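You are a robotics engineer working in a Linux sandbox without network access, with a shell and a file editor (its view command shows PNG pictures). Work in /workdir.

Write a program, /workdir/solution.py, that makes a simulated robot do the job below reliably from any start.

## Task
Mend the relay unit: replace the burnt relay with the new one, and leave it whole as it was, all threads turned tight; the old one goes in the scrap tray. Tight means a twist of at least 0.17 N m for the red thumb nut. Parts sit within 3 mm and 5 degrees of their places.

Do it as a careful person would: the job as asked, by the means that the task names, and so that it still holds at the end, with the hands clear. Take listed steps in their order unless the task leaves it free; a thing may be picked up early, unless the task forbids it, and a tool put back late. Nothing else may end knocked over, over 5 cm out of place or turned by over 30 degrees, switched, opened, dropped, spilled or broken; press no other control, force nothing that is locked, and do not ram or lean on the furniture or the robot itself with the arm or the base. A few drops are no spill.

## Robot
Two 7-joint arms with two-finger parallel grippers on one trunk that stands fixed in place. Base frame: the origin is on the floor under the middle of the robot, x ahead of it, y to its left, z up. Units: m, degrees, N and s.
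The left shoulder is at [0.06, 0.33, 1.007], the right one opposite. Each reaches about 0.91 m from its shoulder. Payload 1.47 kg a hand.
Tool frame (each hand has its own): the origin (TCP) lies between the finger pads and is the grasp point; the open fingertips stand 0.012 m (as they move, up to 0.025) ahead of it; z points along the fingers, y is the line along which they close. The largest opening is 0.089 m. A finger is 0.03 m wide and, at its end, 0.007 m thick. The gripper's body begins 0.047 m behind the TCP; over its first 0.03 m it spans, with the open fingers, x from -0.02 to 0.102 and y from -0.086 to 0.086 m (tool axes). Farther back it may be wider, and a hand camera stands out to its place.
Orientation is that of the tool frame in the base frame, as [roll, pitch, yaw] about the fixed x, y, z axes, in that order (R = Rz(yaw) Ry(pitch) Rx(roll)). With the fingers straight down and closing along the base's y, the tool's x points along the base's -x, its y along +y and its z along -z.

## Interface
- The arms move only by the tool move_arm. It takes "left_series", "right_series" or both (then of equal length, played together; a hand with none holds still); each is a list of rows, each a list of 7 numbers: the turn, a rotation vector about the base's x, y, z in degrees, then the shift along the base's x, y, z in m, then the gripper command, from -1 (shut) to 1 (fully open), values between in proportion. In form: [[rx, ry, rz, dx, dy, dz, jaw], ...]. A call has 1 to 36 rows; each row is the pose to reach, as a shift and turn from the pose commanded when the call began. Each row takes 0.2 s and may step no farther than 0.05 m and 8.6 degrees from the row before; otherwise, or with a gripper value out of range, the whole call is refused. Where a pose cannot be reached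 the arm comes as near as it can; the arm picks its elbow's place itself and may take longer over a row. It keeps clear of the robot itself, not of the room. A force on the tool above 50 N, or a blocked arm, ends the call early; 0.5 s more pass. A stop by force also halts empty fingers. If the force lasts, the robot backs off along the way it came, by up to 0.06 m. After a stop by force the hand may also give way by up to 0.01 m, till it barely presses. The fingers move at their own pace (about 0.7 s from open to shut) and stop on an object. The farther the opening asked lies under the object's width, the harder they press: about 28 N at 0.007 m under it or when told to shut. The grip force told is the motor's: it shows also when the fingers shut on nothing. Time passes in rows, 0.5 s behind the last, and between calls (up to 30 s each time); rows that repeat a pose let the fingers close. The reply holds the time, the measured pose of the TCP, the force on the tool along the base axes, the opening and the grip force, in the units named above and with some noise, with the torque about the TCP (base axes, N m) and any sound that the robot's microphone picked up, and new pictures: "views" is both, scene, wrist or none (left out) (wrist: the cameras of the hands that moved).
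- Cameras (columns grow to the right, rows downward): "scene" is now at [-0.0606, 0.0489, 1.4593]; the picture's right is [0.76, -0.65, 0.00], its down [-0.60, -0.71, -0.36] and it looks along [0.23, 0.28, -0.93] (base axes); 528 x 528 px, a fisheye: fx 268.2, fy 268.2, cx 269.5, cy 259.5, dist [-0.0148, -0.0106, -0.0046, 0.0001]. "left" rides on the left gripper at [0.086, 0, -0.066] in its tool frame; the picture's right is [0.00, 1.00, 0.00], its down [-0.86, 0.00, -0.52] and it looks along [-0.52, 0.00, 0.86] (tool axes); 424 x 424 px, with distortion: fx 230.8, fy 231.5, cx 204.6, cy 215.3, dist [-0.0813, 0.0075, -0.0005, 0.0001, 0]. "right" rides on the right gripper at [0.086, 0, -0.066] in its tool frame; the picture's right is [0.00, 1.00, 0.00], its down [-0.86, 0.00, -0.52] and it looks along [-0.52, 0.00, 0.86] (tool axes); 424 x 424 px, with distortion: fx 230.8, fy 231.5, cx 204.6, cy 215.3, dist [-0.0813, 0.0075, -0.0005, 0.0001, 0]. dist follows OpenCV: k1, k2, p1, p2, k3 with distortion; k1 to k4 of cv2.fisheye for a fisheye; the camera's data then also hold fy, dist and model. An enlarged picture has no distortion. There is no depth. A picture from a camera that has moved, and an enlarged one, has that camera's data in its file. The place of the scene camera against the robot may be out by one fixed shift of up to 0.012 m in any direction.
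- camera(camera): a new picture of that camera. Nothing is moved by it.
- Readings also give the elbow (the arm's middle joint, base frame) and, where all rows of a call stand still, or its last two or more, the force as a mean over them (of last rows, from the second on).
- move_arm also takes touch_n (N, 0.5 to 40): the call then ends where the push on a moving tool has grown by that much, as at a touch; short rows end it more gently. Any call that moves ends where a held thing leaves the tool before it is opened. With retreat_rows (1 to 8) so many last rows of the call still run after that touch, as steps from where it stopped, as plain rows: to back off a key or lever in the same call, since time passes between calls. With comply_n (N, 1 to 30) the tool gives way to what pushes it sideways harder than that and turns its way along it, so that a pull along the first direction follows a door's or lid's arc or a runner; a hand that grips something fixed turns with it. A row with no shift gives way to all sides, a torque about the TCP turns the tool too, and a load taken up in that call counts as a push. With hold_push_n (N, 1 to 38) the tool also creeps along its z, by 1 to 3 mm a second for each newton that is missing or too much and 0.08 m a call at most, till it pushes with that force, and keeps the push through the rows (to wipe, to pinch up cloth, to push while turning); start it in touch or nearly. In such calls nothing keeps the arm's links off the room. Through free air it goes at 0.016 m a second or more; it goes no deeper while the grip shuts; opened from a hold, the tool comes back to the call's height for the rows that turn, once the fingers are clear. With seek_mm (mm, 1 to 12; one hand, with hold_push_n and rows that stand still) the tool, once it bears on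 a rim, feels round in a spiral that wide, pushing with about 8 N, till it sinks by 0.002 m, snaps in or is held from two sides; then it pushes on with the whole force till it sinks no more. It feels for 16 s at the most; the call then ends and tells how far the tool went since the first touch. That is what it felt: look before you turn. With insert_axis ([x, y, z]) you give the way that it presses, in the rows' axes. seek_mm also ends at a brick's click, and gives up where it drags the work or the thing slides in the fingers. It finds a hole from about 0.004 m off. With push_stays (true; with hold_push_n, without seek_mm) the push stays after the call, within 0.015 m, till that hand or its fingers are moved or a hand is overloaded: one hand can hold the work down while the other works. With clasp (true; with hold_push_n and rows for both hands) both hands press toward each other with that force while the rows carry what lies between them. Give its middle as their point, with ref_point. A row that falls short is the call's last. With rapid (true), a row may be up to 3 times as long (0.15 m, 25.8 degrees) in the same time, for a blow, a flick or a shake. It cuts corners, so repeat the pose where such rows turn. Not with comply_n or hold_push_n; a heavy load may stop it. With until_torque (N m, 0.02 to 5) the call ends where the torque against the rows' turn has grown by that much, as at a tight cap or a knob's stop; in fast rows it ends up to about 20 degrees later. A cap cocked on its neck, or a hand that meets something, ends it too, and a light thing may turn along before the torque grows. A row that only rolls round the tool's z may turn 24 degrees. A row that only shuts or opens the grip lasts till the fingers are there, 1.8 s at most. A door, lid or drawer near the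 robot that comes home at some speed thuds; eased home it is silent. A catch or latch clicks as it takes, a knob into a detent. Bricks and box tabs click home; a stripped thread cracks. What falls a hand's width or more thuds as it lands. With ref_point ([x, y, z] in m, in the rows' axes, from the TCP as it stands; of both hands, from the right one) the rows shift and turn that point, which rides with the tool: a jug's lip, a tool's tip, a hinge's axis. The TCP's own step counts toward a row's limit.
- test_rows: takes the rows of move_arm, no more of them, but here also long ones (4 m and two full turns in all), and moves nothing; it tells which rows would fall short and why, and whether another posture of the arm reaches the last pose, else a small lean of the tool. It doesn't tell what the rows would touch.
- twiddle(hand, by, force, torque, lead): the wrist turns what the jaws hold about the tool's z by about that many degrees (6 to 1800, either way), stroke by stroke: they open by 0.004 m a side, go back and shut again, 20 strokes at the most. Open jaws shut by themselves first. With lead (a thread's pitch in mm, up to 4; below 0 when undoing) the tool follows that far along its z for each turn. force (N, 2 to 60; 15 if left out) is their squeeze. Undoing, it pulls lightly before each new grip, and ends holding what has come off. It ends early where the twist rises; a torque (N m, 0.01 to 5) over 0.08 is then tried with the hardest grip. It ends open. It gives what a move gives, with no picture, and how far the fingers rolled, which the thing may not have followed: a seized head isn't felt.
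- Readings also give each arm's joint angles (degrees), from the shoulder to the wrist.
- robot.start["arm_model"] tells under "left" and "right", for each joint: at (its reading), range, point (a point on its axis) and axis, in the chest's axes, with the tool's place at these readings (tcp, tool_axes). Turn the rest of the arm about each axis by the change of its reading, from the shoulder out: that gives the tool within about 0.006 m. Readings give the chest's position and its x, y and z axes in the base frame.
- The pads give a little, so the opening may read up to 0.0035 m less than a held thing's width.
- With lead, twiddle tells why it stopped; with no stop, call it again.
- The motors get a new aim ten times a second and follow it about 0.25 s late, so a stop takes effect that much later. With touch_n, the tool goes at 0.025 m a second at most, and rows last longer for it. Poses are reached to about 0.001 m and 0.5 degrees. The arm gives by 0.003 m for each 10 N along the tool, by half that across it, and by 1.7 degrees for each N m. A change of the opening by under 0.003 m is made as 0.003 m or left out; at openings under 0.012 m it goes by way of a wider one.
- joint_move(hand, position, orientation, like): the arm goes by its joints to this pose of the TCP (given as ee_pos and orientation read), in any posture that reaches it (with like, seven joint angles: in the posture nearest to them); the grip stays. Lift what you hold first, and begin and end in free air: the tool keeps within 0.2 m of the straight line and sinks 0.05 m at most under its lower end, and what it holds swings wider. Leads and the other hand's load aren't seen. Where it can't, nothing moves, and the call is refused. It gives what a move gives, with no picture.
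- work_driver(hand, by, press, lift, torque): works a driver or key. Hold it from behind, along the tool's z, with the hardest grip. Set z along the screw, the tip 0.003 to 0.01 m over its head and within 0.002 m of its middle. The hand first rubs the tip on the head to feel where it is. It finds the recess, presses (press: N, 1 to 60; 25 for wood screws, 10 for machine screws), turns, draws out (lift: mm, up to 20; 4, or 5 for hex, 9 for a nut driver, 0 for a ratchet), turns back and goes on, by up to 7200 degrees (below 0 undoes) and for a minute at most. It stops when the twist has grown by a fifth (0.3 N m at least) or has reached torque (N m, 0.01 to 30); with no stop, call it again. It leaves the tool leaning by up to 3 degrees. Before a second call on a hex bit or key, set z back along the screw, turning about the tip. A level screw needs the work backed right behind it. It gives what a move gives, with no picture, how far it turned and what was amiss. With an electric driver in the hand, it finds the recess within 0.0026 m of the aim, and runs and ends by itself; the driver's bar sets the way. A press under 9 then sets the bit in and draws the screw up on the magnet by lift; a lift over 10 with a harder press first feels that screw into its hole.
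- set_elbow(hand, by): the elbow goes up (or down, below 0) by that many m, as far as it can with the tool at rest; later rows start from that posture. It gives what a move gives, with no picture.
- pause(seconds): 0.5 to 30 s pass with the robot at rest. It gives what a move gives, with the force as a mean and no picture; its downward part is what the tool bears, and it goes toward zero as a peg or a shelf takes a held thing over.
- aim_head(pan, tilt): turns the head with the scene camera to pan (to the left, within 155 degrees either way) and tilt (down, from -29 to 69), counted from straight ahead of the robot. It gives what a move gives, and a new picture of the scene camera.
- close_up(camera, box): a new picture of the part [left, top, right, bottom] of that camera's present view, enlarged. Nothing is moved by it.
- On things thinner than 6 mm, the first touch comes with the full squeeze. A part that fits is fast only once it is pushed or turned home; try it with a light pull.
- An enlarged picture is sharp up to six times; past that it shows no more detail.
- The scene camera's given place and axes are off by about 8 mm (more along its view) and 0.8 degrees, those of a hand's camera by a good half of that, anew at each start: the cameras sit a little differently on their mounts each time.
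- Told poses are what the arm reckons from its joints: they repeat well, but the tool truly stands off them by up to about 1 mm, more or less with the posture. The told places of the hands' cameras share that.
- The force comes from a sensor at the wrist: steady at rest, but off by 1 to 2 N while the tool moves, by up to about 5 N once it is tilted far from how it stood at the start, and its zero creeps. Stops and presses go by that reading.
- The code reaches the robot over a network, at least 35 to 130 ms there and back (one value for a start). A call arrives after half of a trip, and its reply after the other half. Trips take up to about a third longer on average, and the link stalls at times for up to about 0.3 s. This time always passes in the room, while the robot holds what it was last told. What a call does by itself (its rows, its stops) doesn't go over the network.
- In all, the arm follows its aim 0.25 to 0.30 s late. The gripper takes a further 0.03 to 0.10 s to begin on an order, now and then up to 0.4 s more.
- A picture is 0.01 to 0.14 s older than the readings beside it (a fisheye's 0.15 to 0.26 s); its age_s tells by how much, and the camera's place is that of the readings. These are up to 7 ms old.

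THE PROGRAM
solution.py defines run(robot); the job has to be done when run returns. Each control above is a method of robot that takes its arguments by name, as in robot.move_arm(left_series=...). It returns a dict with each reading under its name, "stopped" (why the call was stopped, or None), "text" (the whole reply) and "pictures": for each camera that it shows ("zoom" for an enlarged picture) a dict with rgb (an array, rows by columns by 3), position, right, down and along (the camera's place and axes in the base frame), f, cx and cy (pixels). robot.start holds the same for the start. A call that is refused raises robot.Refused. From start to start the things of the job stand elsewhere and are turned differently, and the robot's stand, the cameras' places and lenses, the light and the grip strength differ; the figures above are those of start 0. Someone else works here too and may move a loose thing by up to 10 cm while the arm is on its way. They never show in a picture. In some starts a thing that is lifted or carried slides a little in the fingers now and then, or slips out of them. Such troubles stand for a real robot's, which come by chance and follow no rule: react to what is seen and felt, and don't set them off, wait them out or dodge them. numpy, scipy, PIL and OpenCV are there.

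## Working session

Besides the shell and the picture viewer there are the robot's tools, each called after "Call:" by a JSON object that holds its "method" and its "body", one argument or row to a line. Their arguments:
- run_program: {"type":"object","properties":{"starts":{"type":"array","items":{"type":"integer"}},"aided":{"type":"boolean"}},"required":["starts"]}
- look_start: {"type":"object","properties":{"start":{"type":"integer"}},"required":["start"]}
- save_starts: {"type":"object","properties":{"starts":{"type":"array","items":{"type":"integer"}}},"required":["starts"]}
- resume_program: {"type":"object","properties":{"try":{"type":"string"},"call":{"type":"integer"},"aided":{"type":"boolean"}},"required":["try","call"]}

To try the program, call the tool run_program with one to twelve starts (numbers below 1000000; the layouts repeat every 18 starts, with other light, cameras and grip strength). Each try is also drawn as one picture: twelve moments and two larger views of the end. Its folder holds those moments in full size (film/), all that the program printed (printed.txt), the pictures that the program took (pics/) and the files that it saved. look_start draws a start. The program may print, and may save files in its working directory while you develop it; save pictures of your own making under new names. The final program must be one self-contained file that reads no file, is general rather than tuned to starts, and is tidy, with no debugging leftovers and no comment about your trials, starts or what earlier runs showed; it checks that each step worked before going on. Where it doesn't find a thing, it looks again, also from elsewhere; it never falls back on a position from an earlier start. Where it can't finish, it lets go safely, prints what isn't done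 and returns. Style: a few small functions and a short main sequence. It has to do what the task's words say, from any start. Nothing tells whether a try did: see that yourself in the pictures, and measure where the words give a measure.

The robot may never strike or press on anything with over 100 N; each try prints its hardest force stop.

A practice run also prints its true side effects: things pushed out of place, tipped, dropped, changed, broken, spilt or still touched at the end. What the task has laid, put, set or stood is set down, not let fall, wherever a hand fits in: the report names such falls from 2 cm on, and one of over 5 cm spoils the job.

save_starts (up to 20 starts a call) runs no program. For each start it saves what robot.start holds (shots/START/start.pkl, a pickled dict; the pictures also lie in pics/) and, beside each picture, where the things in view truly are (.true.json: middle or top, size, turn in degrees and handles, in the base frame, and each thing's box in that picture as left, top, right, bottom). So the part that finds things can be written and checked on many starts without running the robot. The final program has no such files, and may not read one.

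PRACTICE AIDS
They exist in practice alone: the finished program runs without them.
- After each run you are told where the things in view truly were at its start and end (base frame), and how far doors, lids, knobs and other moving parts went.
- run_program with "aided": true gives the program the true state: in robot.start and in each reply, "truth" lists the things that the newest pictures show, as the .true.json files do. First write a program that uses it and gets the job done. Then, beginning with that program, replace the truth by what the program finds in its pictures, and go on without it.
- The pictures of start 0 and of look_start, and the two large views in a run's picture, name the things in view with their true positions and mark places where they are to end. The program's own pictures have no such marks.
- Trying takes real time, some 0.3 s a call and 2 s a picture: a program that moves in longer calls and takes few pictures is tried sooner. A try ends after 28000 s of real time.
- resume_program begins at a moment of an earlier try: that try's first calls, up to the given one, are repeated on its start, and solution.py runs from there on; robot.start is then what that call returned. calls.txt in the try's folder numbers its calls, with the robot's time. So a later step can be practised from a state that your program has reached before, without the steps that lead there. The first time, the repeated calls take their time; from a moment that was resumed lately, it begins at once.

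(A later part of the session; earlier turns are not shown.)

```bash
cd /workdir; ls; ls dev; cat dev/lib2.py; cat dev/exp4.py
```

```text
dev
pics
runs
shots
solution.py
start0
exp3.py
exp4.py
exp5.py
geo.py
kin.py
lib.py
lib2.py
m.png
m_left0.png
m_left1.png
m_right0.png
m_right1.png
m_scene0.png
m_scene1.png
mont.py
pr.sh
import numpy as np, cv2, pickle
from scipy.spatial.transform import Rotation as Rot
from PIL import Image
DOWN=Rot.from_euler('xyz',[180,0,180],degrees=True)
def turn(yaw,tilt=0,roll=0): return Rot.from_euler('ZYX',[yaw,tilt,roll],degrees=True)*DOWN
def J(g): return max(-1,min(1,g/0.0889*2-1))
SKIP=('chest','head','t: ')
def dirv(a): return np.array([np.cos(np.radians(a)),np.sin(np.radians(a)),0])
UP=np.array([0,0,1.])
class Hand:
    def __init__(s,robot,side):
        s.robot=robot; s.side=side; s.sign=1 if side=='left' else -1; s.sh=np.array([0.06,0.33*s.sign,1.007]); s.read(robot.start); s.gap=0.089; s.n=0
    def az(s,p): return np.degrees(np.arctan2(p[1]-s.sh[1],p[0]-s.sh[0]))
    def read(s,r):
        s.r=r; s.pos=np.array(r[s.side+'_ee_pos']); s.rot=Rot.from_euler('xyz',r[s.side+'_orientation'],degrees=True)
        s.ang=(s.rot*DOWN.inv()).as_euler('ZYX',degrees=True)
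        near=s.az(s.pos)+s.sign*(r[s.side+'_joint angles'][6]+180)
        s.ang[0]+=360*round((near-s.ang[0])/360)
        s.F=np.array(r[s.side+'_contact_force']); s.T=np.array(r[s.side+'_wrist_torque']); s.width=r[s.side+'_finger_gap']
        return r
    def show(s,tag):
        r=s.r; other='right' if s.side=='left' else 'left'
        print('--',tag,'t',r['t'],np.round(s.ang,1),'|',' | '.join(l.replace(s.side+'_','') for l in r['text'].split('\n') if not l.startswith(other) and not l.startswith(SKIP) and 'orientation' not in l and 'joints allow' not in l))
    def rows(s,rows,**kw):
        return s.read(s.robot.move_arm(**{s.side+'_series':[[float(x) for x in w] for w in rows]},**kw))
    def go(s,p=None,yaw=None,tilt=0,roll=0,gap=None,step=0.04,**kw):
        p=s.pos if p is None else np.array(p,float); a=np.array([s.ang[0] if yaw is None else yaw,tilt,roll]); s.gap=s.gap if gap is None else gap
        while True:
            d=p-s.pos; da=a-s.ang
            n=int(max(1,np.ceil(np.linalg.norm(d)/step),np.ceil(np.abs(da).sum()/8)))
            rows=[[*(turn(*(s.ang+da*k/n))*s.rot.inv()).as_rotvec(degrees=True),*(d*k/n),J(s.gap)] for k in range(1,n+1)]
            m=20 if abs(da[0])>160 else 36
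            r=s.rows(rows[:m],**kw)
            if n<=m or r['stopped']: return r
    def settle(s,p,yaw,tilt=0):
        for _ in range(3):
            s.go(p,yaw,tilt)
            if np.linalg.norm(s.pos-p)<0.0003: break
    def jaws(s,gap):
        s.gap=gap; return s.rows([[0]*6+[J(gap)]])
    def zoom(s,name,P,size):
        Rm=s.rot.as_matrix(); c=s.pos+Rm@[0.086,0,-0.066]
        v=Rm.T@(np.array(P)-c); x=v[1]; y=v@[-0.856,0,-0.517]; z=v@[-0.517,0,0.856]
        half=int(np.clip(231*size/z,36,211))
        u=np.clip(205+231*x/z,half,424-half); w=np.clip(215+231*y/z,half,424-half)
        r=s.robot.close_up(camera=s.side,box=[int(u-half),int(w-half),int(u+half),int(w+half)])
        return s.keep(name,r,'zoom')
    def keep(s,name,r,cam):
        s.n+=1; name=f'{s.n:03d}_{name}'
        p=r['pictures'][cam]; Image.fromarray(p['rgb']).save(name+'.png')
        pickle.dump(dict(pic=p,pos=s.pos,rot=s.rot.as_matrix(),truth=r.get('truth'),width=s.width),open(name+'.pkl','wb'))
        return r
def tr(r,*names):
    out=[t for t in r.get('truth',[]) if any(n==t['name'] for n in names)]
    for t in out: print('     truth',t['name'],t.get('centre'),t.get('yaw'),t.get('tilt'))
    return out
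np.set_printoptions(suppress=True)
def stroke(L,lo,hi,rate=22,back=0.0,**kw):
    y0=L.ang[0]; op=J(0.033)
    rows=[[0,0,0,0,0,0,op]]
    n=int(np.ceil(abs(lo-y0)/23))
    rows+=[[0,0,(lo-y0)*k/n,0,0,back,op] for k in range(1,n+1)]
    rows+=[[0,0,lo-y0,0,0,back,op],[0,0,lo-y0,0,0,back,-1]]
    n=int(np.ceil(abs(hi-lo)/rate))
    rows+=[[0,0,lo-y0+(hi-lo)*k/n,0,0,back,-1] for k in range(1,n+1)]
    L.gap=0
    return L.rows(rows,**kw)
def roll(L,to,rate,**kw):
    d=to-L.ang[0]; n=int(np.ceil(abs(d)/rate))
    return L.rows([[0,0,d*k/n,0,0,0,J(L.gap)] for k in range(1,n+1)],**kw)
def near(r,name,P):
    c=[t for t in r['truth'] if t['name']==name]
    t=min(c,key=lambda t:np.linalg.norm(np.array(t['centre'])[:2]-P[:2])+(t['centre'][2]>0.775)); print('     truth',t['name'],t['centre'],t['yaw'],t['tilt']); return t
def run(robot):
    L=Hand(robot,'left'); R=Hand(robot,'right')
    T=robot.start['truth']
    U=np.array([t for t in T if t['name']=='clear relay cover'][0]['centre'])*[1,1,0]
    tray=np.array([t for t in T if t['name']=='switcher scrap'][0]['top'])
    new=[t for t in T if t['name']=='relay' and t['tilt']>45][0]
    R.go([0.35,-0.35,1.08])
    L.read(robot.joint_move(hand='left',position=[0.42,0.28,1.06],orientation=[180,0,-90],like=[8,-15,0,120,0,75,-82])); L.show('home')
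    r=robot.aim_head(pan=12,tilt=50); L.keep('scene',r,'scene')
    r=robot.close_up(camera='scene',box=[150,150,390,390]); L.keep('scenez',r,'zoom'); tr(r,'relay unit leaflet')
    L.go(U+[-0.04,0,1.06],10); L.keep('survey',robot.camera(camera='left'),'left')
    nuts=[U+[0,0.067,0.821],U+[0,-0.067,0.821]]
    for yaw,z in [(0,0.89),(65,0.89),(130,0.89)]:
        L.go(U+z*UP,yaw)
        for n in nuts: L.zoom('cal',n,0.03)
    for again in range(2):
        P=np.array(new['centre'])-0.006*dirv(new['yaw']); P[2]=0.74; h=new['yaw']+180
        yaw=(new['yaw']-L.az(P))%360+L.az(P)
        L.go(P+0.89*UP-0.74*UP,yaw,gap=0.05); r=L.zoom('lying',P+0.014*UP,0.12); new=near(r,'relay',P)
        if np.linalg.norm((np.array(new['centre'])-P)[:2])<0.008: break
    G=P+0.006*dirv(h)+0.0314*UP
    L.go(G+0.1*UP,yaw,-25); L.zoom('lying',P+0.014*UP,0.04)
    L.go(G+0.02*UP,yaw,-25); L.go(G,yaw,-25,touch_n=3); L.jaws(0); L.show('grip'); L.zoom('held',P+0.014*UP,0.04)
    L.go(G+0.09*UP,yaw,-25)
    S=U+[-0.17,-0.08,0.74]
    L.go(S+0.12*UP,115,0); L.go(S+0.07*UP,115,65); L.show('turned'); L.zoom('held',L.pos+L.rot.apply([0,0,0.015]),0.04)
    L.go(S+0.038*UP,115,65); L.go(S+0.025*UP,115,65,step=0.001,touch_n=1.5); L.show('set')
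    L.jaws(0.05); L.go(S+0.09*UP,115,65); L.go(S+0.13*UP,115,0); r=L.zoom('standing',S+0.03*UP,0.05); tr(r,'relay')
    parks=[U+[-0.09,0.06,0.74],U+[-0.09,0.0,0.74]]
    for n,park in zip(nuts,parks):
        lo=L.az(n)+15; hi=135
        L.go(n+0.06*UP,lo,gap=0.036); L.settle(n+0.0145*UP,lo); L.zoom('nut',n,0.025)
        total=0
        for k in range(25):
            z=n[2]+0.0145+0.0008*total/360
            stroke(L,lo,hi,back=z-L.pos[2]); total+=hi-lo
            if total>1900:
                r=L.go(L.pos+0.012*UP,step=0.002,touch_n=5); L.show(f'pull {total:.0f}')
                if not r['stopped']: break
        else: return
        L.zoom('off',n,0.025); L.go(L.pos+0.02*UP); 
        L.go(park+0.12*UP,90); L.go(park+0.045*UP); L.zoom('nutheld',L.pos-0.012*UP,0.025); L.go(park+0.035*UP); L.go(park+0.02*UP,step=0.001,touch_n=1.5); L.show('set')
        if L.width<0.02: return
        L.jaws(0.04); L.go(park+0.14*UP)
    L.go(U+0.88*UP,90,gap=0.07); L.settle(U+0.808*UP,90); L.jaws(0); L.zoom('covergrip',L.pos+[0,-0.05,0],0.05)
    if L.go(U+0.875*UP,90,step=0.015,touch_n=8)['stopped']: L.show('stuck'); return
    C=U+[-0.10,-0.17,0.74]
    L.go(C+0.135*UP,90); L.zoom('coverheld',L.pos+[0,-0.05,0],0.05);L.go(C+0.055*UP,90); L.go(C+0.04*UP,90,step=0.001,touch_n=2); L.show('set'); L.jaws(0.07); L.go(C+0.14*UP,90); L.zoom('cover',C+0.03*UP,0.1)
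    L.go(U+0.88*UP,90,gap=0.045); L.zoom('open',U+0.8*UP,0.1); L.settle(U+0.805*UP,90); L.jaws(0); L.go(U+0.83*UP,90,step=0.003); L.show('pulled'); L.go(U+0.87*UP,90); L.zoom('socket',U+0.775*UP,0.04)
    L.go(tray+0.146*UP,L.az(tray)+20); r=L.zoom('tray',tray,0.12); tray=np.array(near(r,'scrap tray',tray)['centre'])*[1,1,0]+0.744*UP; L.go(tray+0.126*UP)
    L.go(tray+0.05*UP);L.go(tray+0.03*UP,step=0.001,touch_n=1.5); L.jaws(0.045); L.go(tray+0.126*UP); L.zoom('tray',tray,0.09)
    L.go(S+0.15*UP,90,0); r=L.zoom('standing',S+0.03*UP,0.12); t=near(r,'relay',S)
    if t['tilt']>20: return
    S=np.array(t['centre'])*[1,1,0]+0.74*UP; yaw=t['yaw']+180
    L.go(S+0.12*UP,yaw); L.zoom('standing',S+0.03*UP,0.04); L.settle(S+0.042*UP,yaw); L.jaws(0); L.zoom('grip',S+0.03*UP,0.035)
    L.go(S+0.12*UP,yaw); L.go(S+0.12*UP,90); L.zoom('newheld',L.pos-0.012*UP,0.035)
    L.go(U+0.86*UP,90); L.go(U+0.825*UP,90); L.settle(U+0.821*UP,90); r=L.zoom('newheld',L.pos-0.012*UP,0.035); tr(r,'relay')
    L.go(U+0.80*UP,90,step=0.001,touch_n=3); L.show('touch')
    L.rows([[0]*6+[-1]]*5,hold_push_n=22,seek_mm=3); L.show('seek'); r=L.zoom('in',U+0.8*UP,0.035); tr(r,'relay')
    L.jaws(0.045); L.go(U+0.84*UP,90); L.jaws(0)
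    for dy in (0.042,0,0,):
        L.go(U+[0,dy,0.832],90); L.go(U+[0,dy,0.815],90,step=0.001,touch_n=2); L.show('top')
        if dy==0: L.go(U+[0,dy,0.81],90,step=0.001,touch_n=25); L.show('press')
        L.go(U+[0,dy,0.84],90)
    L.go(U+0.88*UP,90,gap=0.07); r=L.zoom('mended',U+0.8*UP,0.1); tr(r,'relay')
    L.go(C+0.16*UP,90); r=L.zoom('cover',C+0.03*UP,0.15); t=near(r,'clear relay cover',C)
    C=np.array(t['centre'])*[1,1,0]+0.74*UP; yaw=t['yaw']+180
    L.go(C+0.12*UP,yaw); L.settle(C+0.048*UP,yaw); L.jaws(0); L.zoom('covergrip',L.pos+[0,-0.05,0],0.05); L.go(C+0.14*UP,90); L.zoom('coverheld',L.pos+[0,-0.05,0],0.05)
    L.go(U+0.88*UP,90); L.go(U+0.825*UP,90,step=0.002,touch_n=2); L.show('cover mid'); L.zoom('coverdown',L.pos+[0,-0.05,0],0.05)
    L.go(U+0.80*UP,90,step=0.001,touch_n=3); L.show('cover down');  L.jaws(0.07); L.go(U+0.88*UP,90); r=L.zoom('covered',U+0.8*UP,0.1); tr(r,'clear relay cover')
    for i,(n,park) in enumerate(zip(nuts,parks)):
        L.go(park+0.14*UP,90,gap=0.04); r=L.zoom('parked',park,0.12); park=np.array(near(r,'red thumb nut',park)['centre'])*[1,1,0]+0.74*UP
        L.go(park+0.08*UP,90); L.zoom('parked',park+0.014*UP,0.03); L.settle(park+0.0285*UP,90); L.jaws(0); L.zoom('nutgrip',L.pos-0.012*UP,0.025); L.go(park+0.125*UP,90)
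        lo=L.az(n)+15; hi=135
        L.go(n+0.045*UP,hi); L.settle(n+0.03*UP,hi); L.zoom('nutheld',L.pos-0.012*UP,0.025)
        if L.width<0.02: return
        L.go(n+0.01*UP,hi,step=0.001,touch_n=2); L.show('on stud'); r=L.zoom('nuton',L.pos-0.012*UP,0.025); tr(r,'red thumb nut')
        roll(L,lo,15,hold_push_n=4); L.show('first'); total=hi-lo
        for k in range(30):
            L.jaws(0.033); roll(L,hi,23); L.jaws(0)
            slow=total>1700
            r=roll(L,lo,(6 if i else 4) if slow else 22,until_torque=0.1 if i==0 else 0.22,**({'hold_push_n':3} if k<2 else {})); total+=hi-L.ang[0]; L.show(f'do {total:.0f}')
            if r['stopped']: break
            if k>=2: L.jaws(0.033); L.go(L.pos-0.0003*UP)
            if k==2: tr(L.zoom('nuton',L.pos-0.012*UP,0.025),'red thumb nut')
        if i==0:
            for k in range(8):
                roll(L,L.ang[0]-1.5,2); L.show('more')
                if abs(L.T[2])>0.27: break
        L.jaws(0.036); L.go(yaw=60)
        L.read(robot.twiddle(hand='left',by=60,lead=0.8,torque=0.25)); L.show('twiddle')
        L.gap=0.04; L.go(n+0.06*UP,90); tr(L.zoom('done',n,0.03),'red thumb nut')
```

```bash
cd /workdir; cat dev/exp5.py; cat dev/geo.py; cat dev/kin.py; cat dev/mont.py; cat dev/pr.sh; ls runs; ls runs/007_start1
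```

```text
np.set_printoptions(suppress=True)
def run(robot):
    L=Hand(robot,'left'); R=Hand(robot,'right')
    T=robot.start['truth']
    U=np.array([t for t in T if t['name']=='clear relay cover'][0]['centre'])*[1,1,0]
    tray=np.array([t for t in T if t['name']=='switcher scrap'][0]['top'])
    new=[t for t in T if t['name']=='relay' and t['tilt']>45][0]
    R.go([0.35,-0.33,1.08]); R.show('right')
    L.read(robot.joint_move(hand='left',position=[0.44,0.2,1.08],orientation=[180,0,-90],like=[19,-15,0,115,0,78,-71])); L.show('home')
    L.go([0.47,0.18,1.09],0); L.show('look'); L.keep('first',robot.close_up(camera='left',box=[0,0,424,424]),'zoom')
    L.go(U+[-0.12,0.05,1.09],0); L.keep('survey',robot.close_up(camera='left',box=[0,0,424,424]),'zoom')
    nuts=[U+[0,0.067,0.821],U+[0,-0.067,0.821]]
    for yaw,z in [(0,0.88),(65,0.88),(130,0.88)]:
        L.go(U+z*UP,yaw); L.show('cal')
        for n in nuts: L.zoom('cal',n,0.03)
        if yaw==0: L.zoom('unit',U+0.8*UP,0.09)
    L.go(U+0.86*UP,90,gap=0); L.go(U+0.84*UP); L.go(U+0.82*UP,step=0.001,touch_n=2); L.show('touch'); L.go(U+0.9*UP,gap=0.089)
    P=np.array(new['centre'])
    V=P*[1,1,0]+[-0.03,0,0.9]
    d=V-L.sh; d[2]=0; V=V-d/np.linalg.norm(d)*max(0,np.linalg.norm(d)-0.66)
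    L.go(V,20); L.show('relay'); L.zoom('lying',P,0.05)
    L.go(V,80); L.zoom('lying',P,0.05)
    L.go(tray*[1,1,0]+[-0.03,0,0.91],20); L.zoom('tray',tray,0.1)
import numpy as np, cv2, pickle
def project(p,P):
    P=np.asarray(P,float); v=(P-p['position'])@np.array([p['right'],p['down'],p['along']]).T
    z=np.maximum(v[...,2],1e-4); x=v[...,0]/z; y=v[...,1]/z; r2=x*x+y*y
    if p.get('model')=='fisheye':
        k=p['dist']; r=np.sqrt(r2)+1e-12; t=np.arctan(r); s=t*(1+k[0]*t**2+k[1]*t**4+k[2]*t**6+k[3]*t**8)/r; x,y=x*s,y*s
    elif 'dist' in p:
        k=p['dist']; r2=np.minimum(r2,3); s=1+k[0]*r2+k[1]*r2**2+k[4]*r2**3
        x,y=x*s+2*k[2]*x*y+k[3]*(r2+2*x*x),y*s+k[2]*(r2+2*y*y)+2*k[3]*x*y
    return np.stack([p['f']*x+p['cx'],p.get('fy',p['f'])*y+p['cy']],-1)
def ortho(p,x0,x1,y0,y1,z,res):
    X,Y=np.meshgrid(np.arange(x1,x0,-res),np.arange(y1,y0,-res),indexing='ij')
    uv=project(p,np.stack([X,Y,np.full_like(X,z)],-1)).astype(np.float32)
    return cv2.remap(p['rgb'],uv[...,0],uv[...,1],cv2.INTER_LINEAR)
import numpy as np, pickle
from scipy.spatial.transform import Rotation as Rot
class Kin:
    def __init__(s,m,chest):
        s.at=np.array(m['at']); s.rng=np.array(m['range']); s.pt=np.array(m['point'])+chest; s.ax=np.array(m['axis']); s.ax/=np.linalg.norm(s.ax,axis=1)[:,None]
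        s.tcp=np.array(m['tcp'])+chest; s.R0=Rot.from_matrix(np.array(m['tool_axes']).T).as_matrix()
    def fk(s,q):
        R=np.eye(3); t=np.zeros(3); P=[];A=[]
        for i in range(7):
            P.append(R@s.pt[i]+t); A.append(R@s.ax[i])
            Ri=Rot.from_rotvec(s.ax[i]*np.radians(q[i]-s.at[i])).as_matrix()
            t=t+R@(s.pt[i]-Ri@s.pt[i]); R=R@Ri
        return R@s.tcp+t,R@s.R0,np.array(P),np.array(A)
    def ik(s,q,p,R,it=60):
        q=np.array(q,float)
        for _ in range(it):
            x,M,P,A=s.fk(q); e=np.r_[p-x,0.2*Rot.from_matrix(R@M.T).as_rotvec()]
            if np.linalg.norm(e)<2e-4: break
            Jm=np.vstack([np.cross(A,x-P).T,0.2*A.T])
            dq=np.degrees(Jm.T@np.linalg.solve(Jm@Jm.T+1e-4*np.eye(6),e)); dq*=min(1,10/np.abs(dq).max())
            q=np.clip(q+dq,s.rng[:,0],s.rng[:,1])
        return q,np.linalg.norm(e)
if __name__=='__main__':
    import sys; sys.path.insert(0,'.'); from lib import down
    for i in range(18):
        s=pickle.load(open(f'../shots/{i}/start.pkl','rb')); print(i,s['left_joint angles'],s['right_joint angles'],s['left_orientation'])
    s=pickle.load(open('../shots/0/start.pkl','rb')); K=Kin(s['arm_model']['left'],s['chest position'])
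    print(K.fk([-77.3, -60.8, 107.4, 113.8, 67.7, 64.2, 88.7])[:3])
    for p in [(0.7,0.033,0.835),(0.7,0.033,0.9),(0.7,0.1,0.79),(0.719,-0.038,0.77),(0.739,0.189,0.77),(0.702,0.439,0.78)]:
        print(p,K.ik(K.at,np.array(p),down(-90).as_matrix(),200))
import sys
from PIL import Image, ImageDraw
out=sys.argv[1]; cols=int(sys.argv[2]); size=int(sys.argv[3]); fs=sys.argv[4:]
rows=(len(fs)+cols-1)//cols
M=Image.new('RGB',(cols*size,rows*size))
for i,f in enumerate(fs):
    im=Image.open(f).convert('RGB'); s=size/max(im.size); im=im.resize((int(im.size[0]*s),int(im.size[1]*s)),Image.LANCZOS)
    ImageDraw.Draw(im).text((2,2),'/'.join(f.split('/')[-3:]).replace('runs/','').replace('/pics',''),fill=(255,255,0))
    M.paste(im,((i%cols)*size,(i//cols)*size))
M.save(out)
sed 's/stopped in row \([0-9]*\) (left hand): the force on the tool changed[^|]*/TOUCH\1 /g; s/stopped in row \([0-9]*\) (left hand): the torque grew[^|]*/TORQUE\1 /g; s/| joint angles[^|]*//; s/| elbow[^|]*//; s/| stops so far[^|]*//; s/contact_force/F/; s/wrist_torque/T/; s/orientation/o/; s/ee_pos/p/; s/finger_gap/gap/; s/grasp_force/g/; s/| mean force[^|]*//' $1/printed.txt | cut -c1-${2:-330}
002_start0
003_start0
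004_start0
005_start0
006_start0
006_start14
006_start15
006_start2
007_start1
007_start10
007_start11
007_start13
007_start17
007_start3
007_start4
007_start5
007_start6
007_start7
007_start8
007_start9
001_first.pkl
001_first.png
002_survey.pkl
002_survey.png
003_cal.pkl
003_cal.png
004_cal.pkl
004_cal.png
005_unit.pkl
005_unit.png
006_cal.pkl
006_cal.png
007_cal.pkl
007_cal.png
008_cal.pkl
008_cal.png
009_cal.pkl
009_cal.png
010_lying.pkl
010_lying.png
011_lying.pkl
011_lying.png
012_tray.pkl
012_tray.png
calls.txt
film
film.png
pics
printed.txt
solution.py
```

```bash
cd /workdir; python3 dev/mont.py dev/m.png 4 424 runs/007_start{1,3,4,5,6,7,8,9,10,11,13,17}/001_first.png; python3 dev/mont.py dev/m2.png 4 424 runs/007_start{1,3,4,5,6,7,8,9,10,11,13,17}/002_survey.png; python3 dev/mont.py dev/m3.png 6 300 runs/007_start{1,3,4,5,6,7,8,9,10,11,13,17}/*_lying.png
```

```text
(no output)
```

View /workdir/dev/m.png

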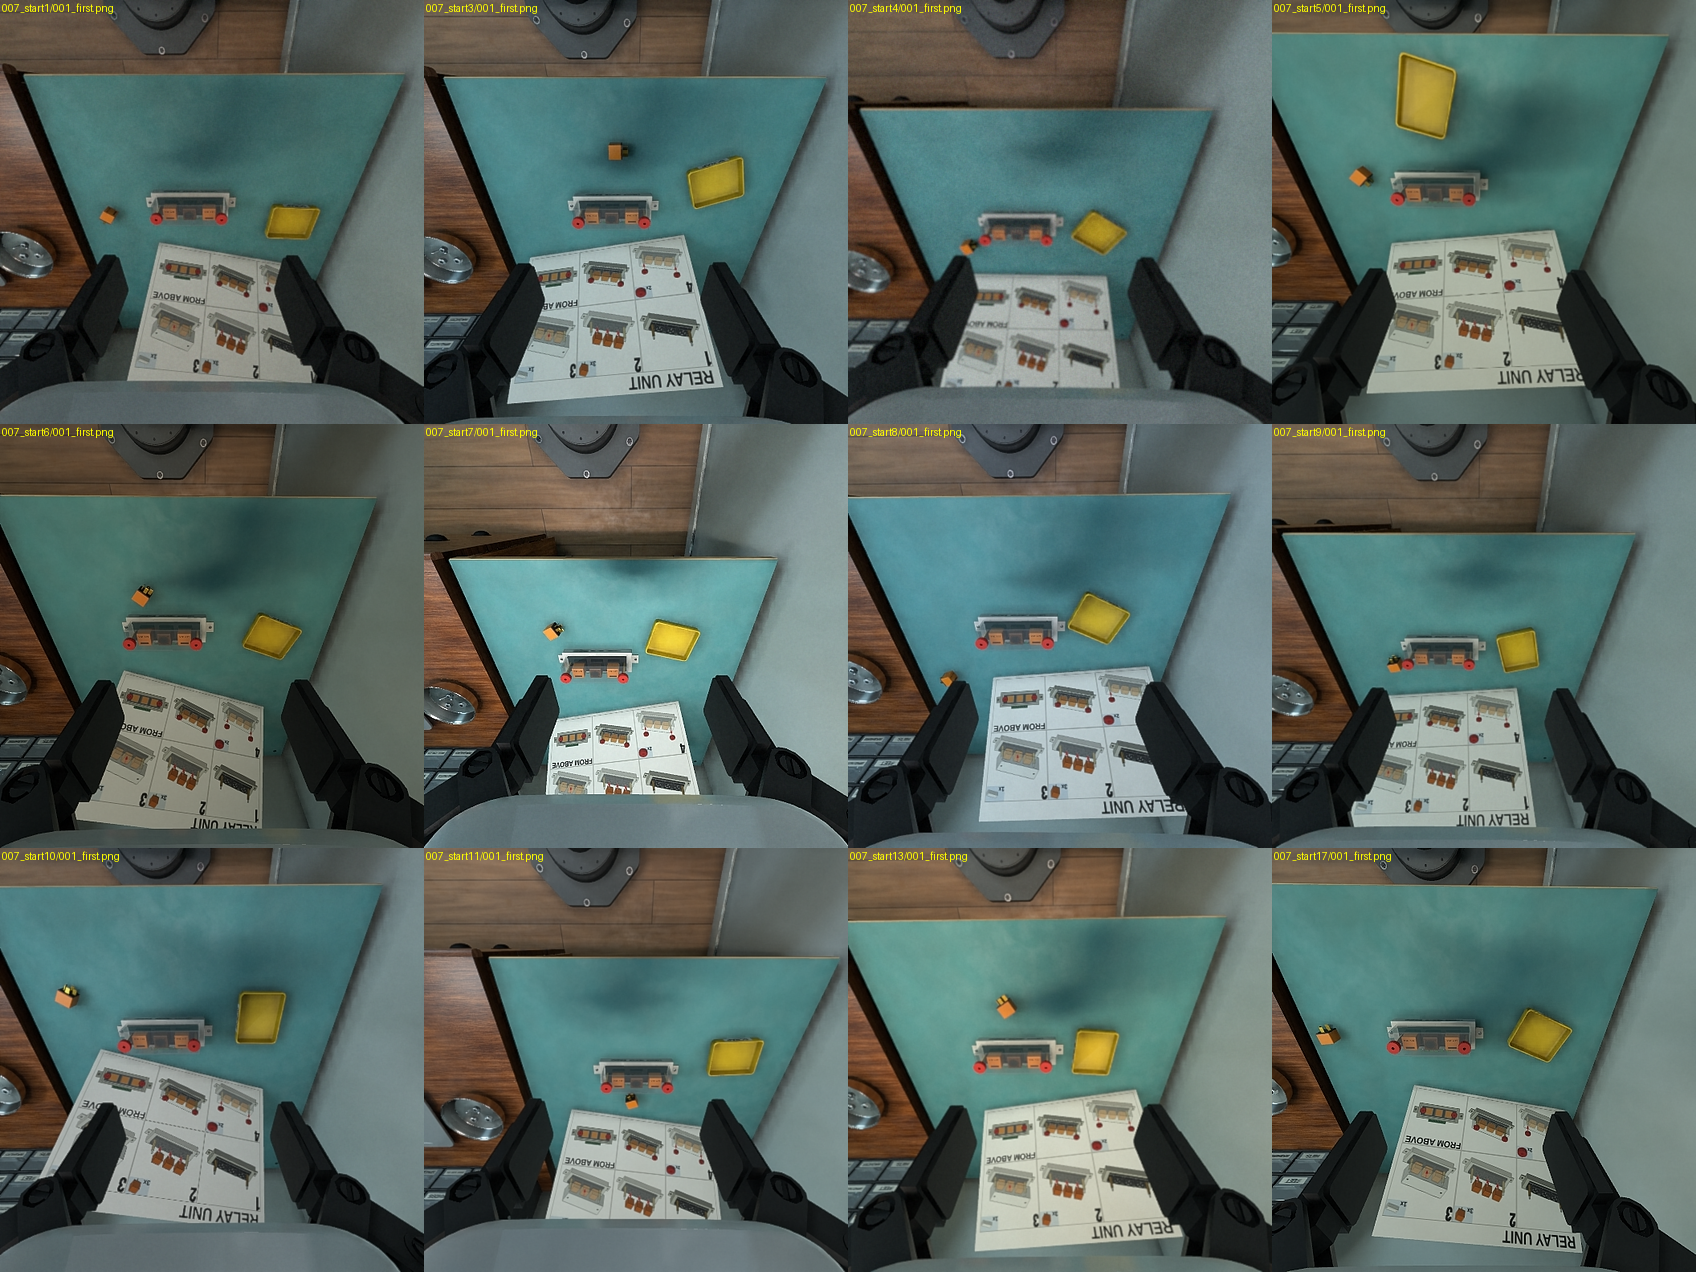

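View /workdir/dev/m2.png

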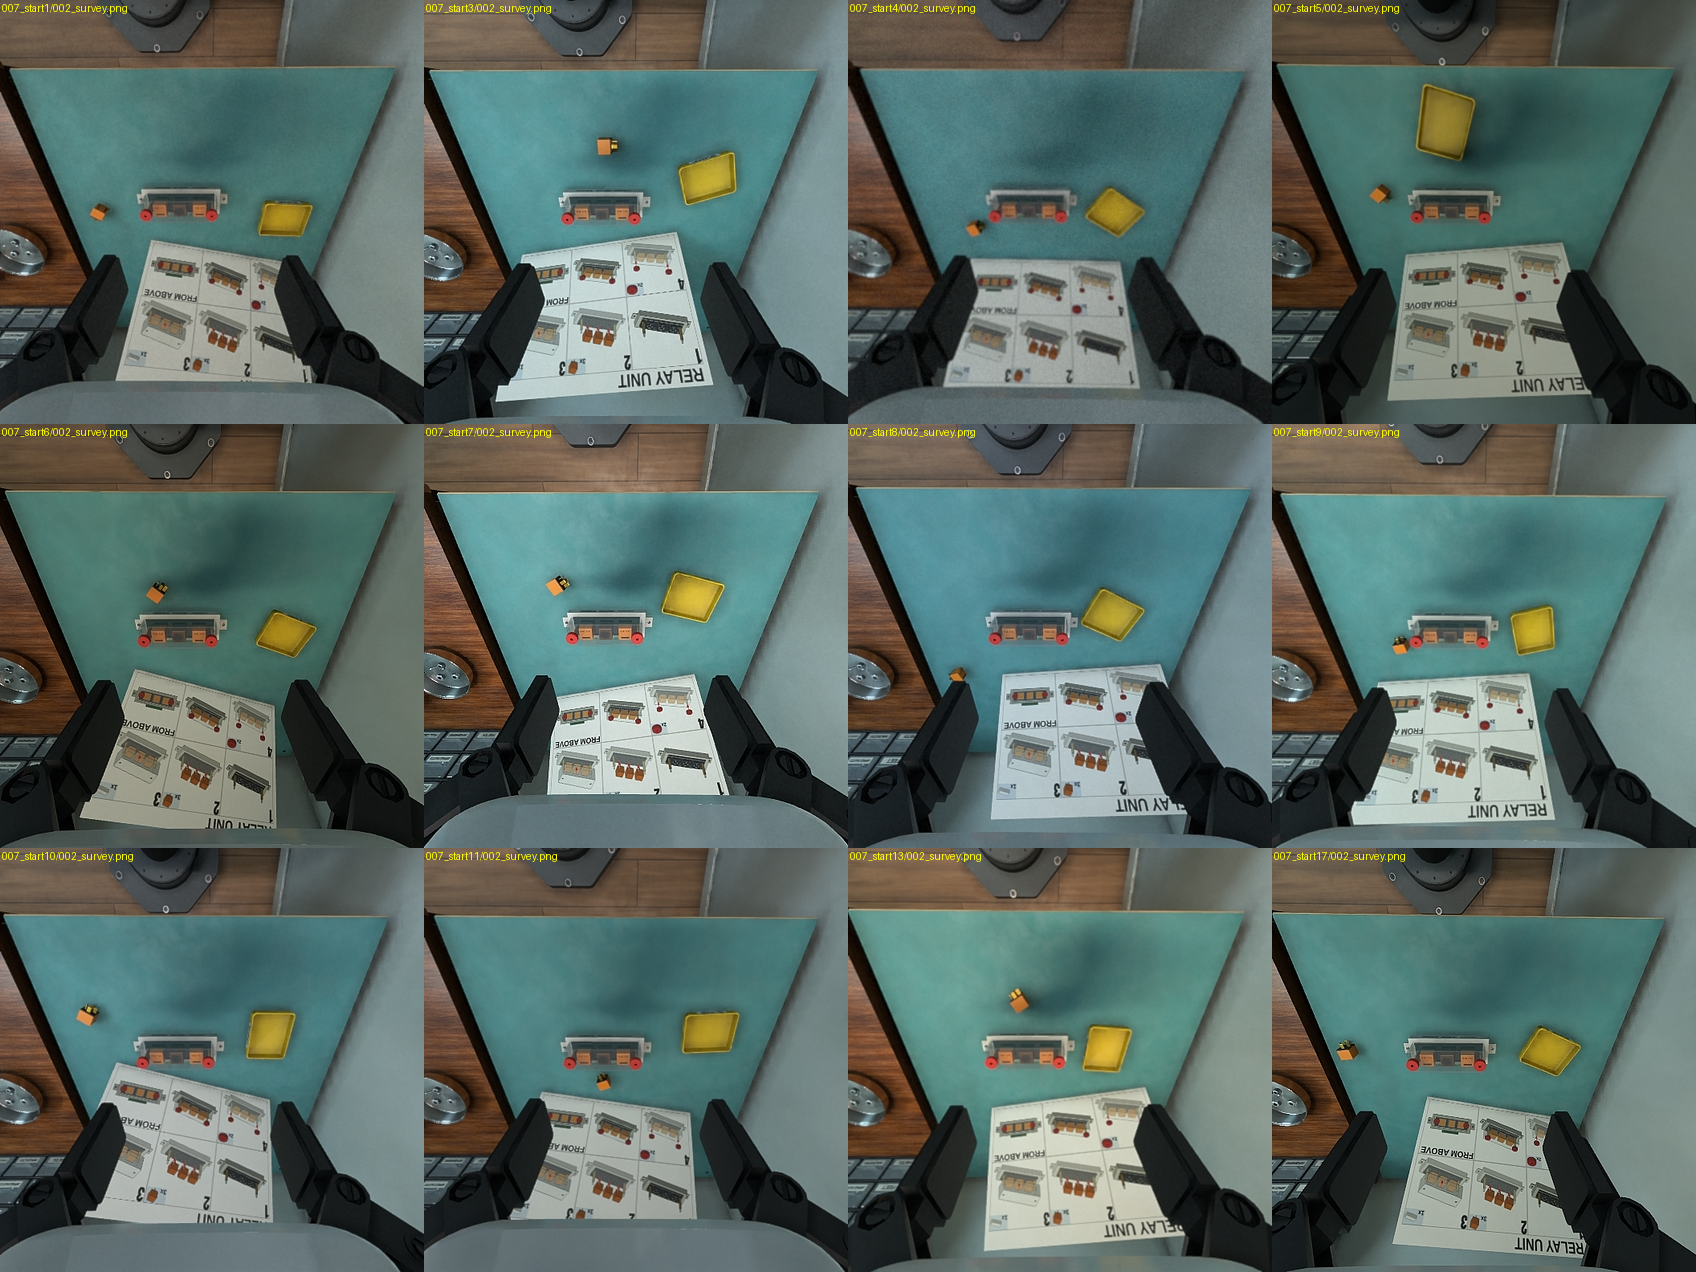

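View /workdir/dev/m3.png

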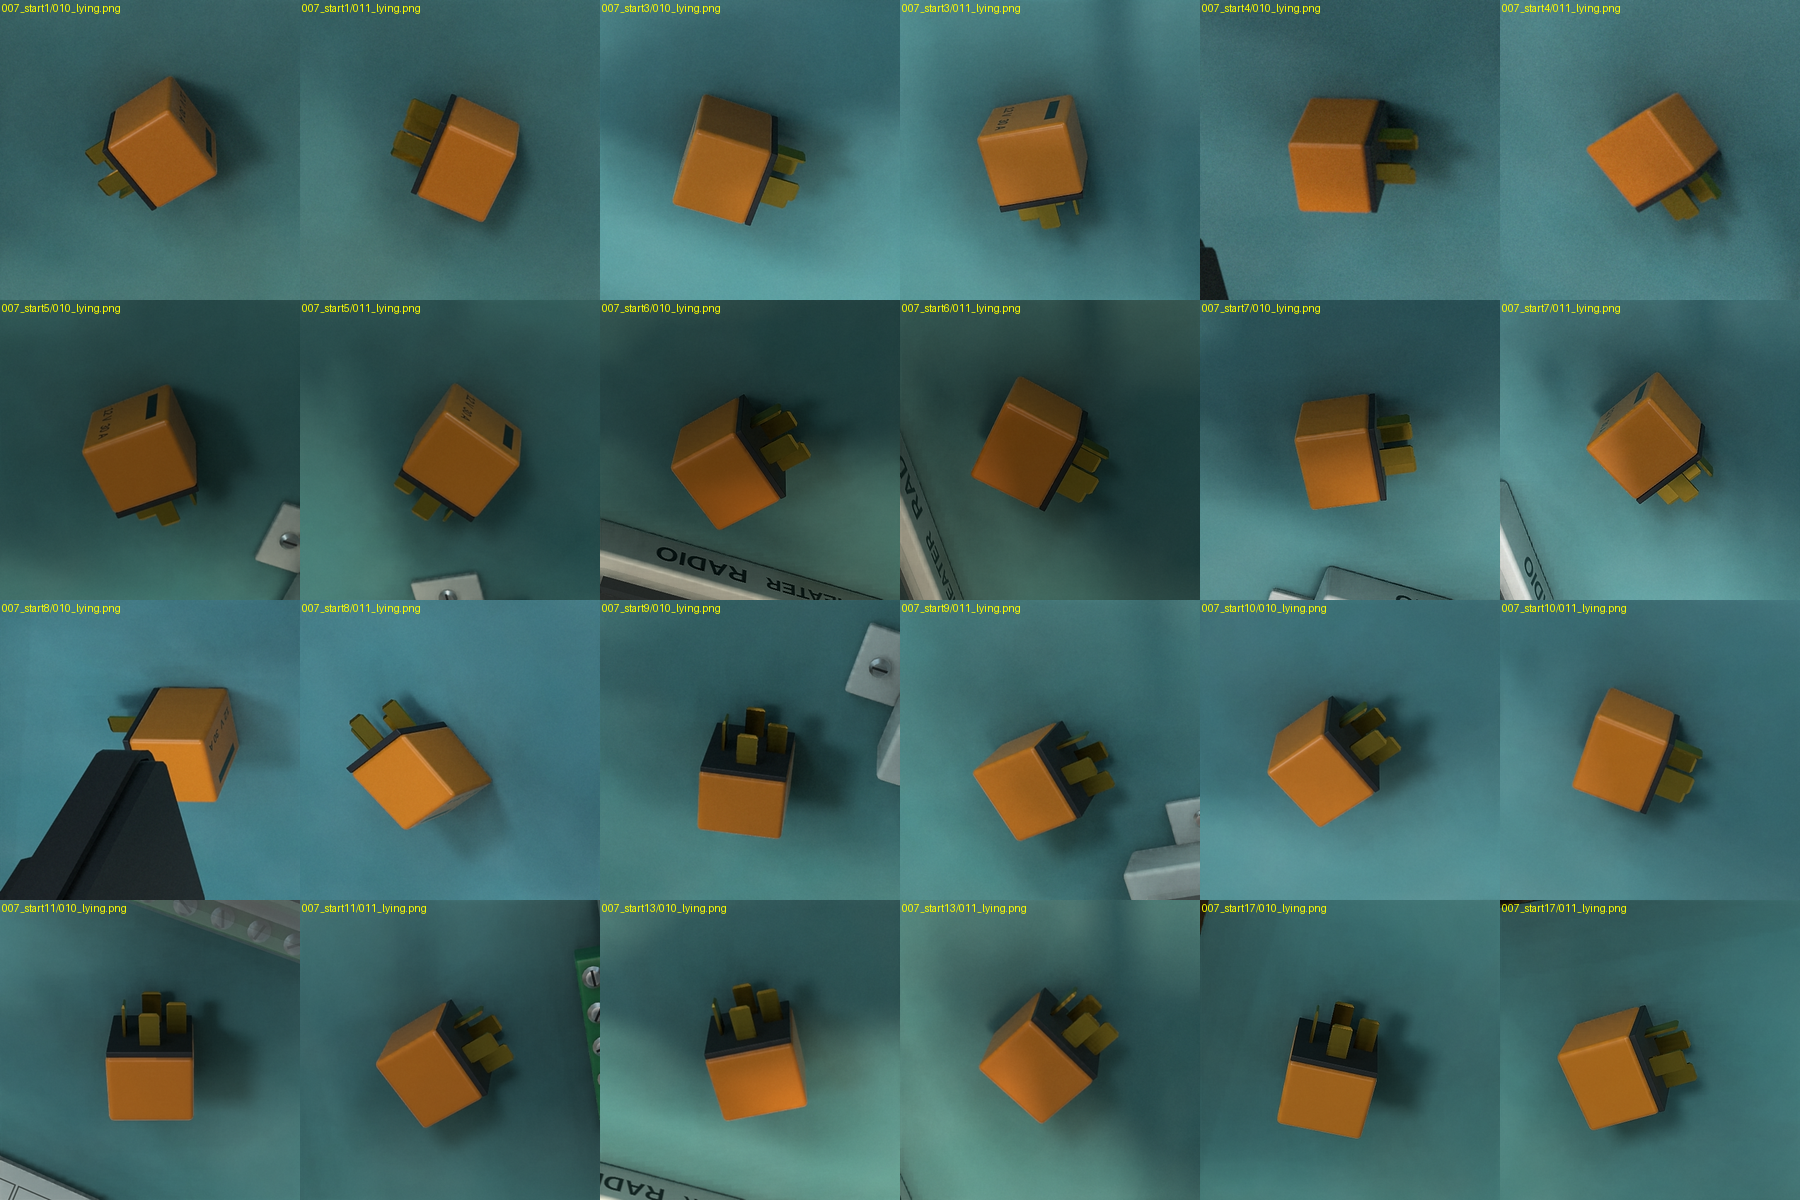

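```bash
cd /workdir; python3 dev/mont.py dev/m.png 8 230 runs/007_start{1,4,5,7,8,13}/00[3-9]*.png runs/007_start{1,4,5,7,8,13}/012*.png; ls runs/006_start0 runs/006_start2 runs/006_start14 runs/006_start15 | grep png | tr '\n' ' '
```

```text
001_scene.png 002_scenez.png 003_survey.png 004_cal.png 005_cal.png 006_cal.png 007_cal.png 008_cal.png 009_cal.png 010_lying.png 011_lying.png 012_held.png 013_held.png 014_standing.png 015_nut.png 016_off.png 017_nutheld.png 018_nut.png 019_off.png 020_nutheld.png 021_covergrip.png 022_coverheld.png 023_cover.png 024_open.png 025_socket.png 026_tray.png 027_tray.png 028_standing.png 029_standing.png 030_grip.png 031_newheld.png 032_newheld.png 033_in.png 034_mended.png 035_cover.png 036_covergrip.png 037_coverheld.png 038_coverdown.png 039_covered.png 040_parked.png 041_parked.png 042_nutgrip.png 043_nutheld.png 044_nuton.png 045_nuton.png 046_done.png 047_parked.png 048_parked.png 049_nutgrip.png 050_nutheld.png 051_nuton.png 052_nuton.png 053_done.png film.png 001_scene.png 002_scenez.png 003_survey.png 004_cal.png 005_cal.png 006_cal.png 007_cal.png 008_cal.png 009_cal.png 010_lying.png 011_lying.png 012_held.png 013_held.png 014_standing.png 015_nut.png 016_off.png 017_nutheld.png 018_nut.png 019_off.png 020_nutheld.png 021_covergrip.png 022_coverheld.png 023_cover.png 024_open.png 025_socket.png 026_tray.png 027_tray.png 028_standing.png 029_standing.png 030_grip.png 031_newheld.png 032_newheld.png 033_in.png 034_mended.png 035_cover.png 036_covergrip.png 037_coverheld.png 038_coverdown.png 039_covered.png 040_parked.png 041_parked.png 042_nutgrip.png 043_nutheld.png 044_nuton.png 045_nuton.png 046_done.png 047_parked.png 048_parked.png 049_nutgrip.png 050_nutheld.png 051_nuton.png 052_nuton.png 053_done.png film.png 001_scene.png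 002_scenez.png 003_survey.png 004_cal.png 005_cal.png 006_cal.png 007_cal.png 008_cal.png 009_cal.png 010_lying.png 011_lying.png 012_held.png 013_held.png 014_standing.png 015_nut.png film.png 001_scene.png 002_scenez.png 003_survey.png 004_cal.png 005_cal.png 006_cal.png 007_cal.png 008_cal.png 009_cal.png 010_lying.png 011_lying.png 012_held.png 013_held.png 014_standing.png 015_nut.png 016_off.png 017_nutheld.png 018_nut.png 019_off.png 020_nutheld.png 021_covergrip.png film.png 
```

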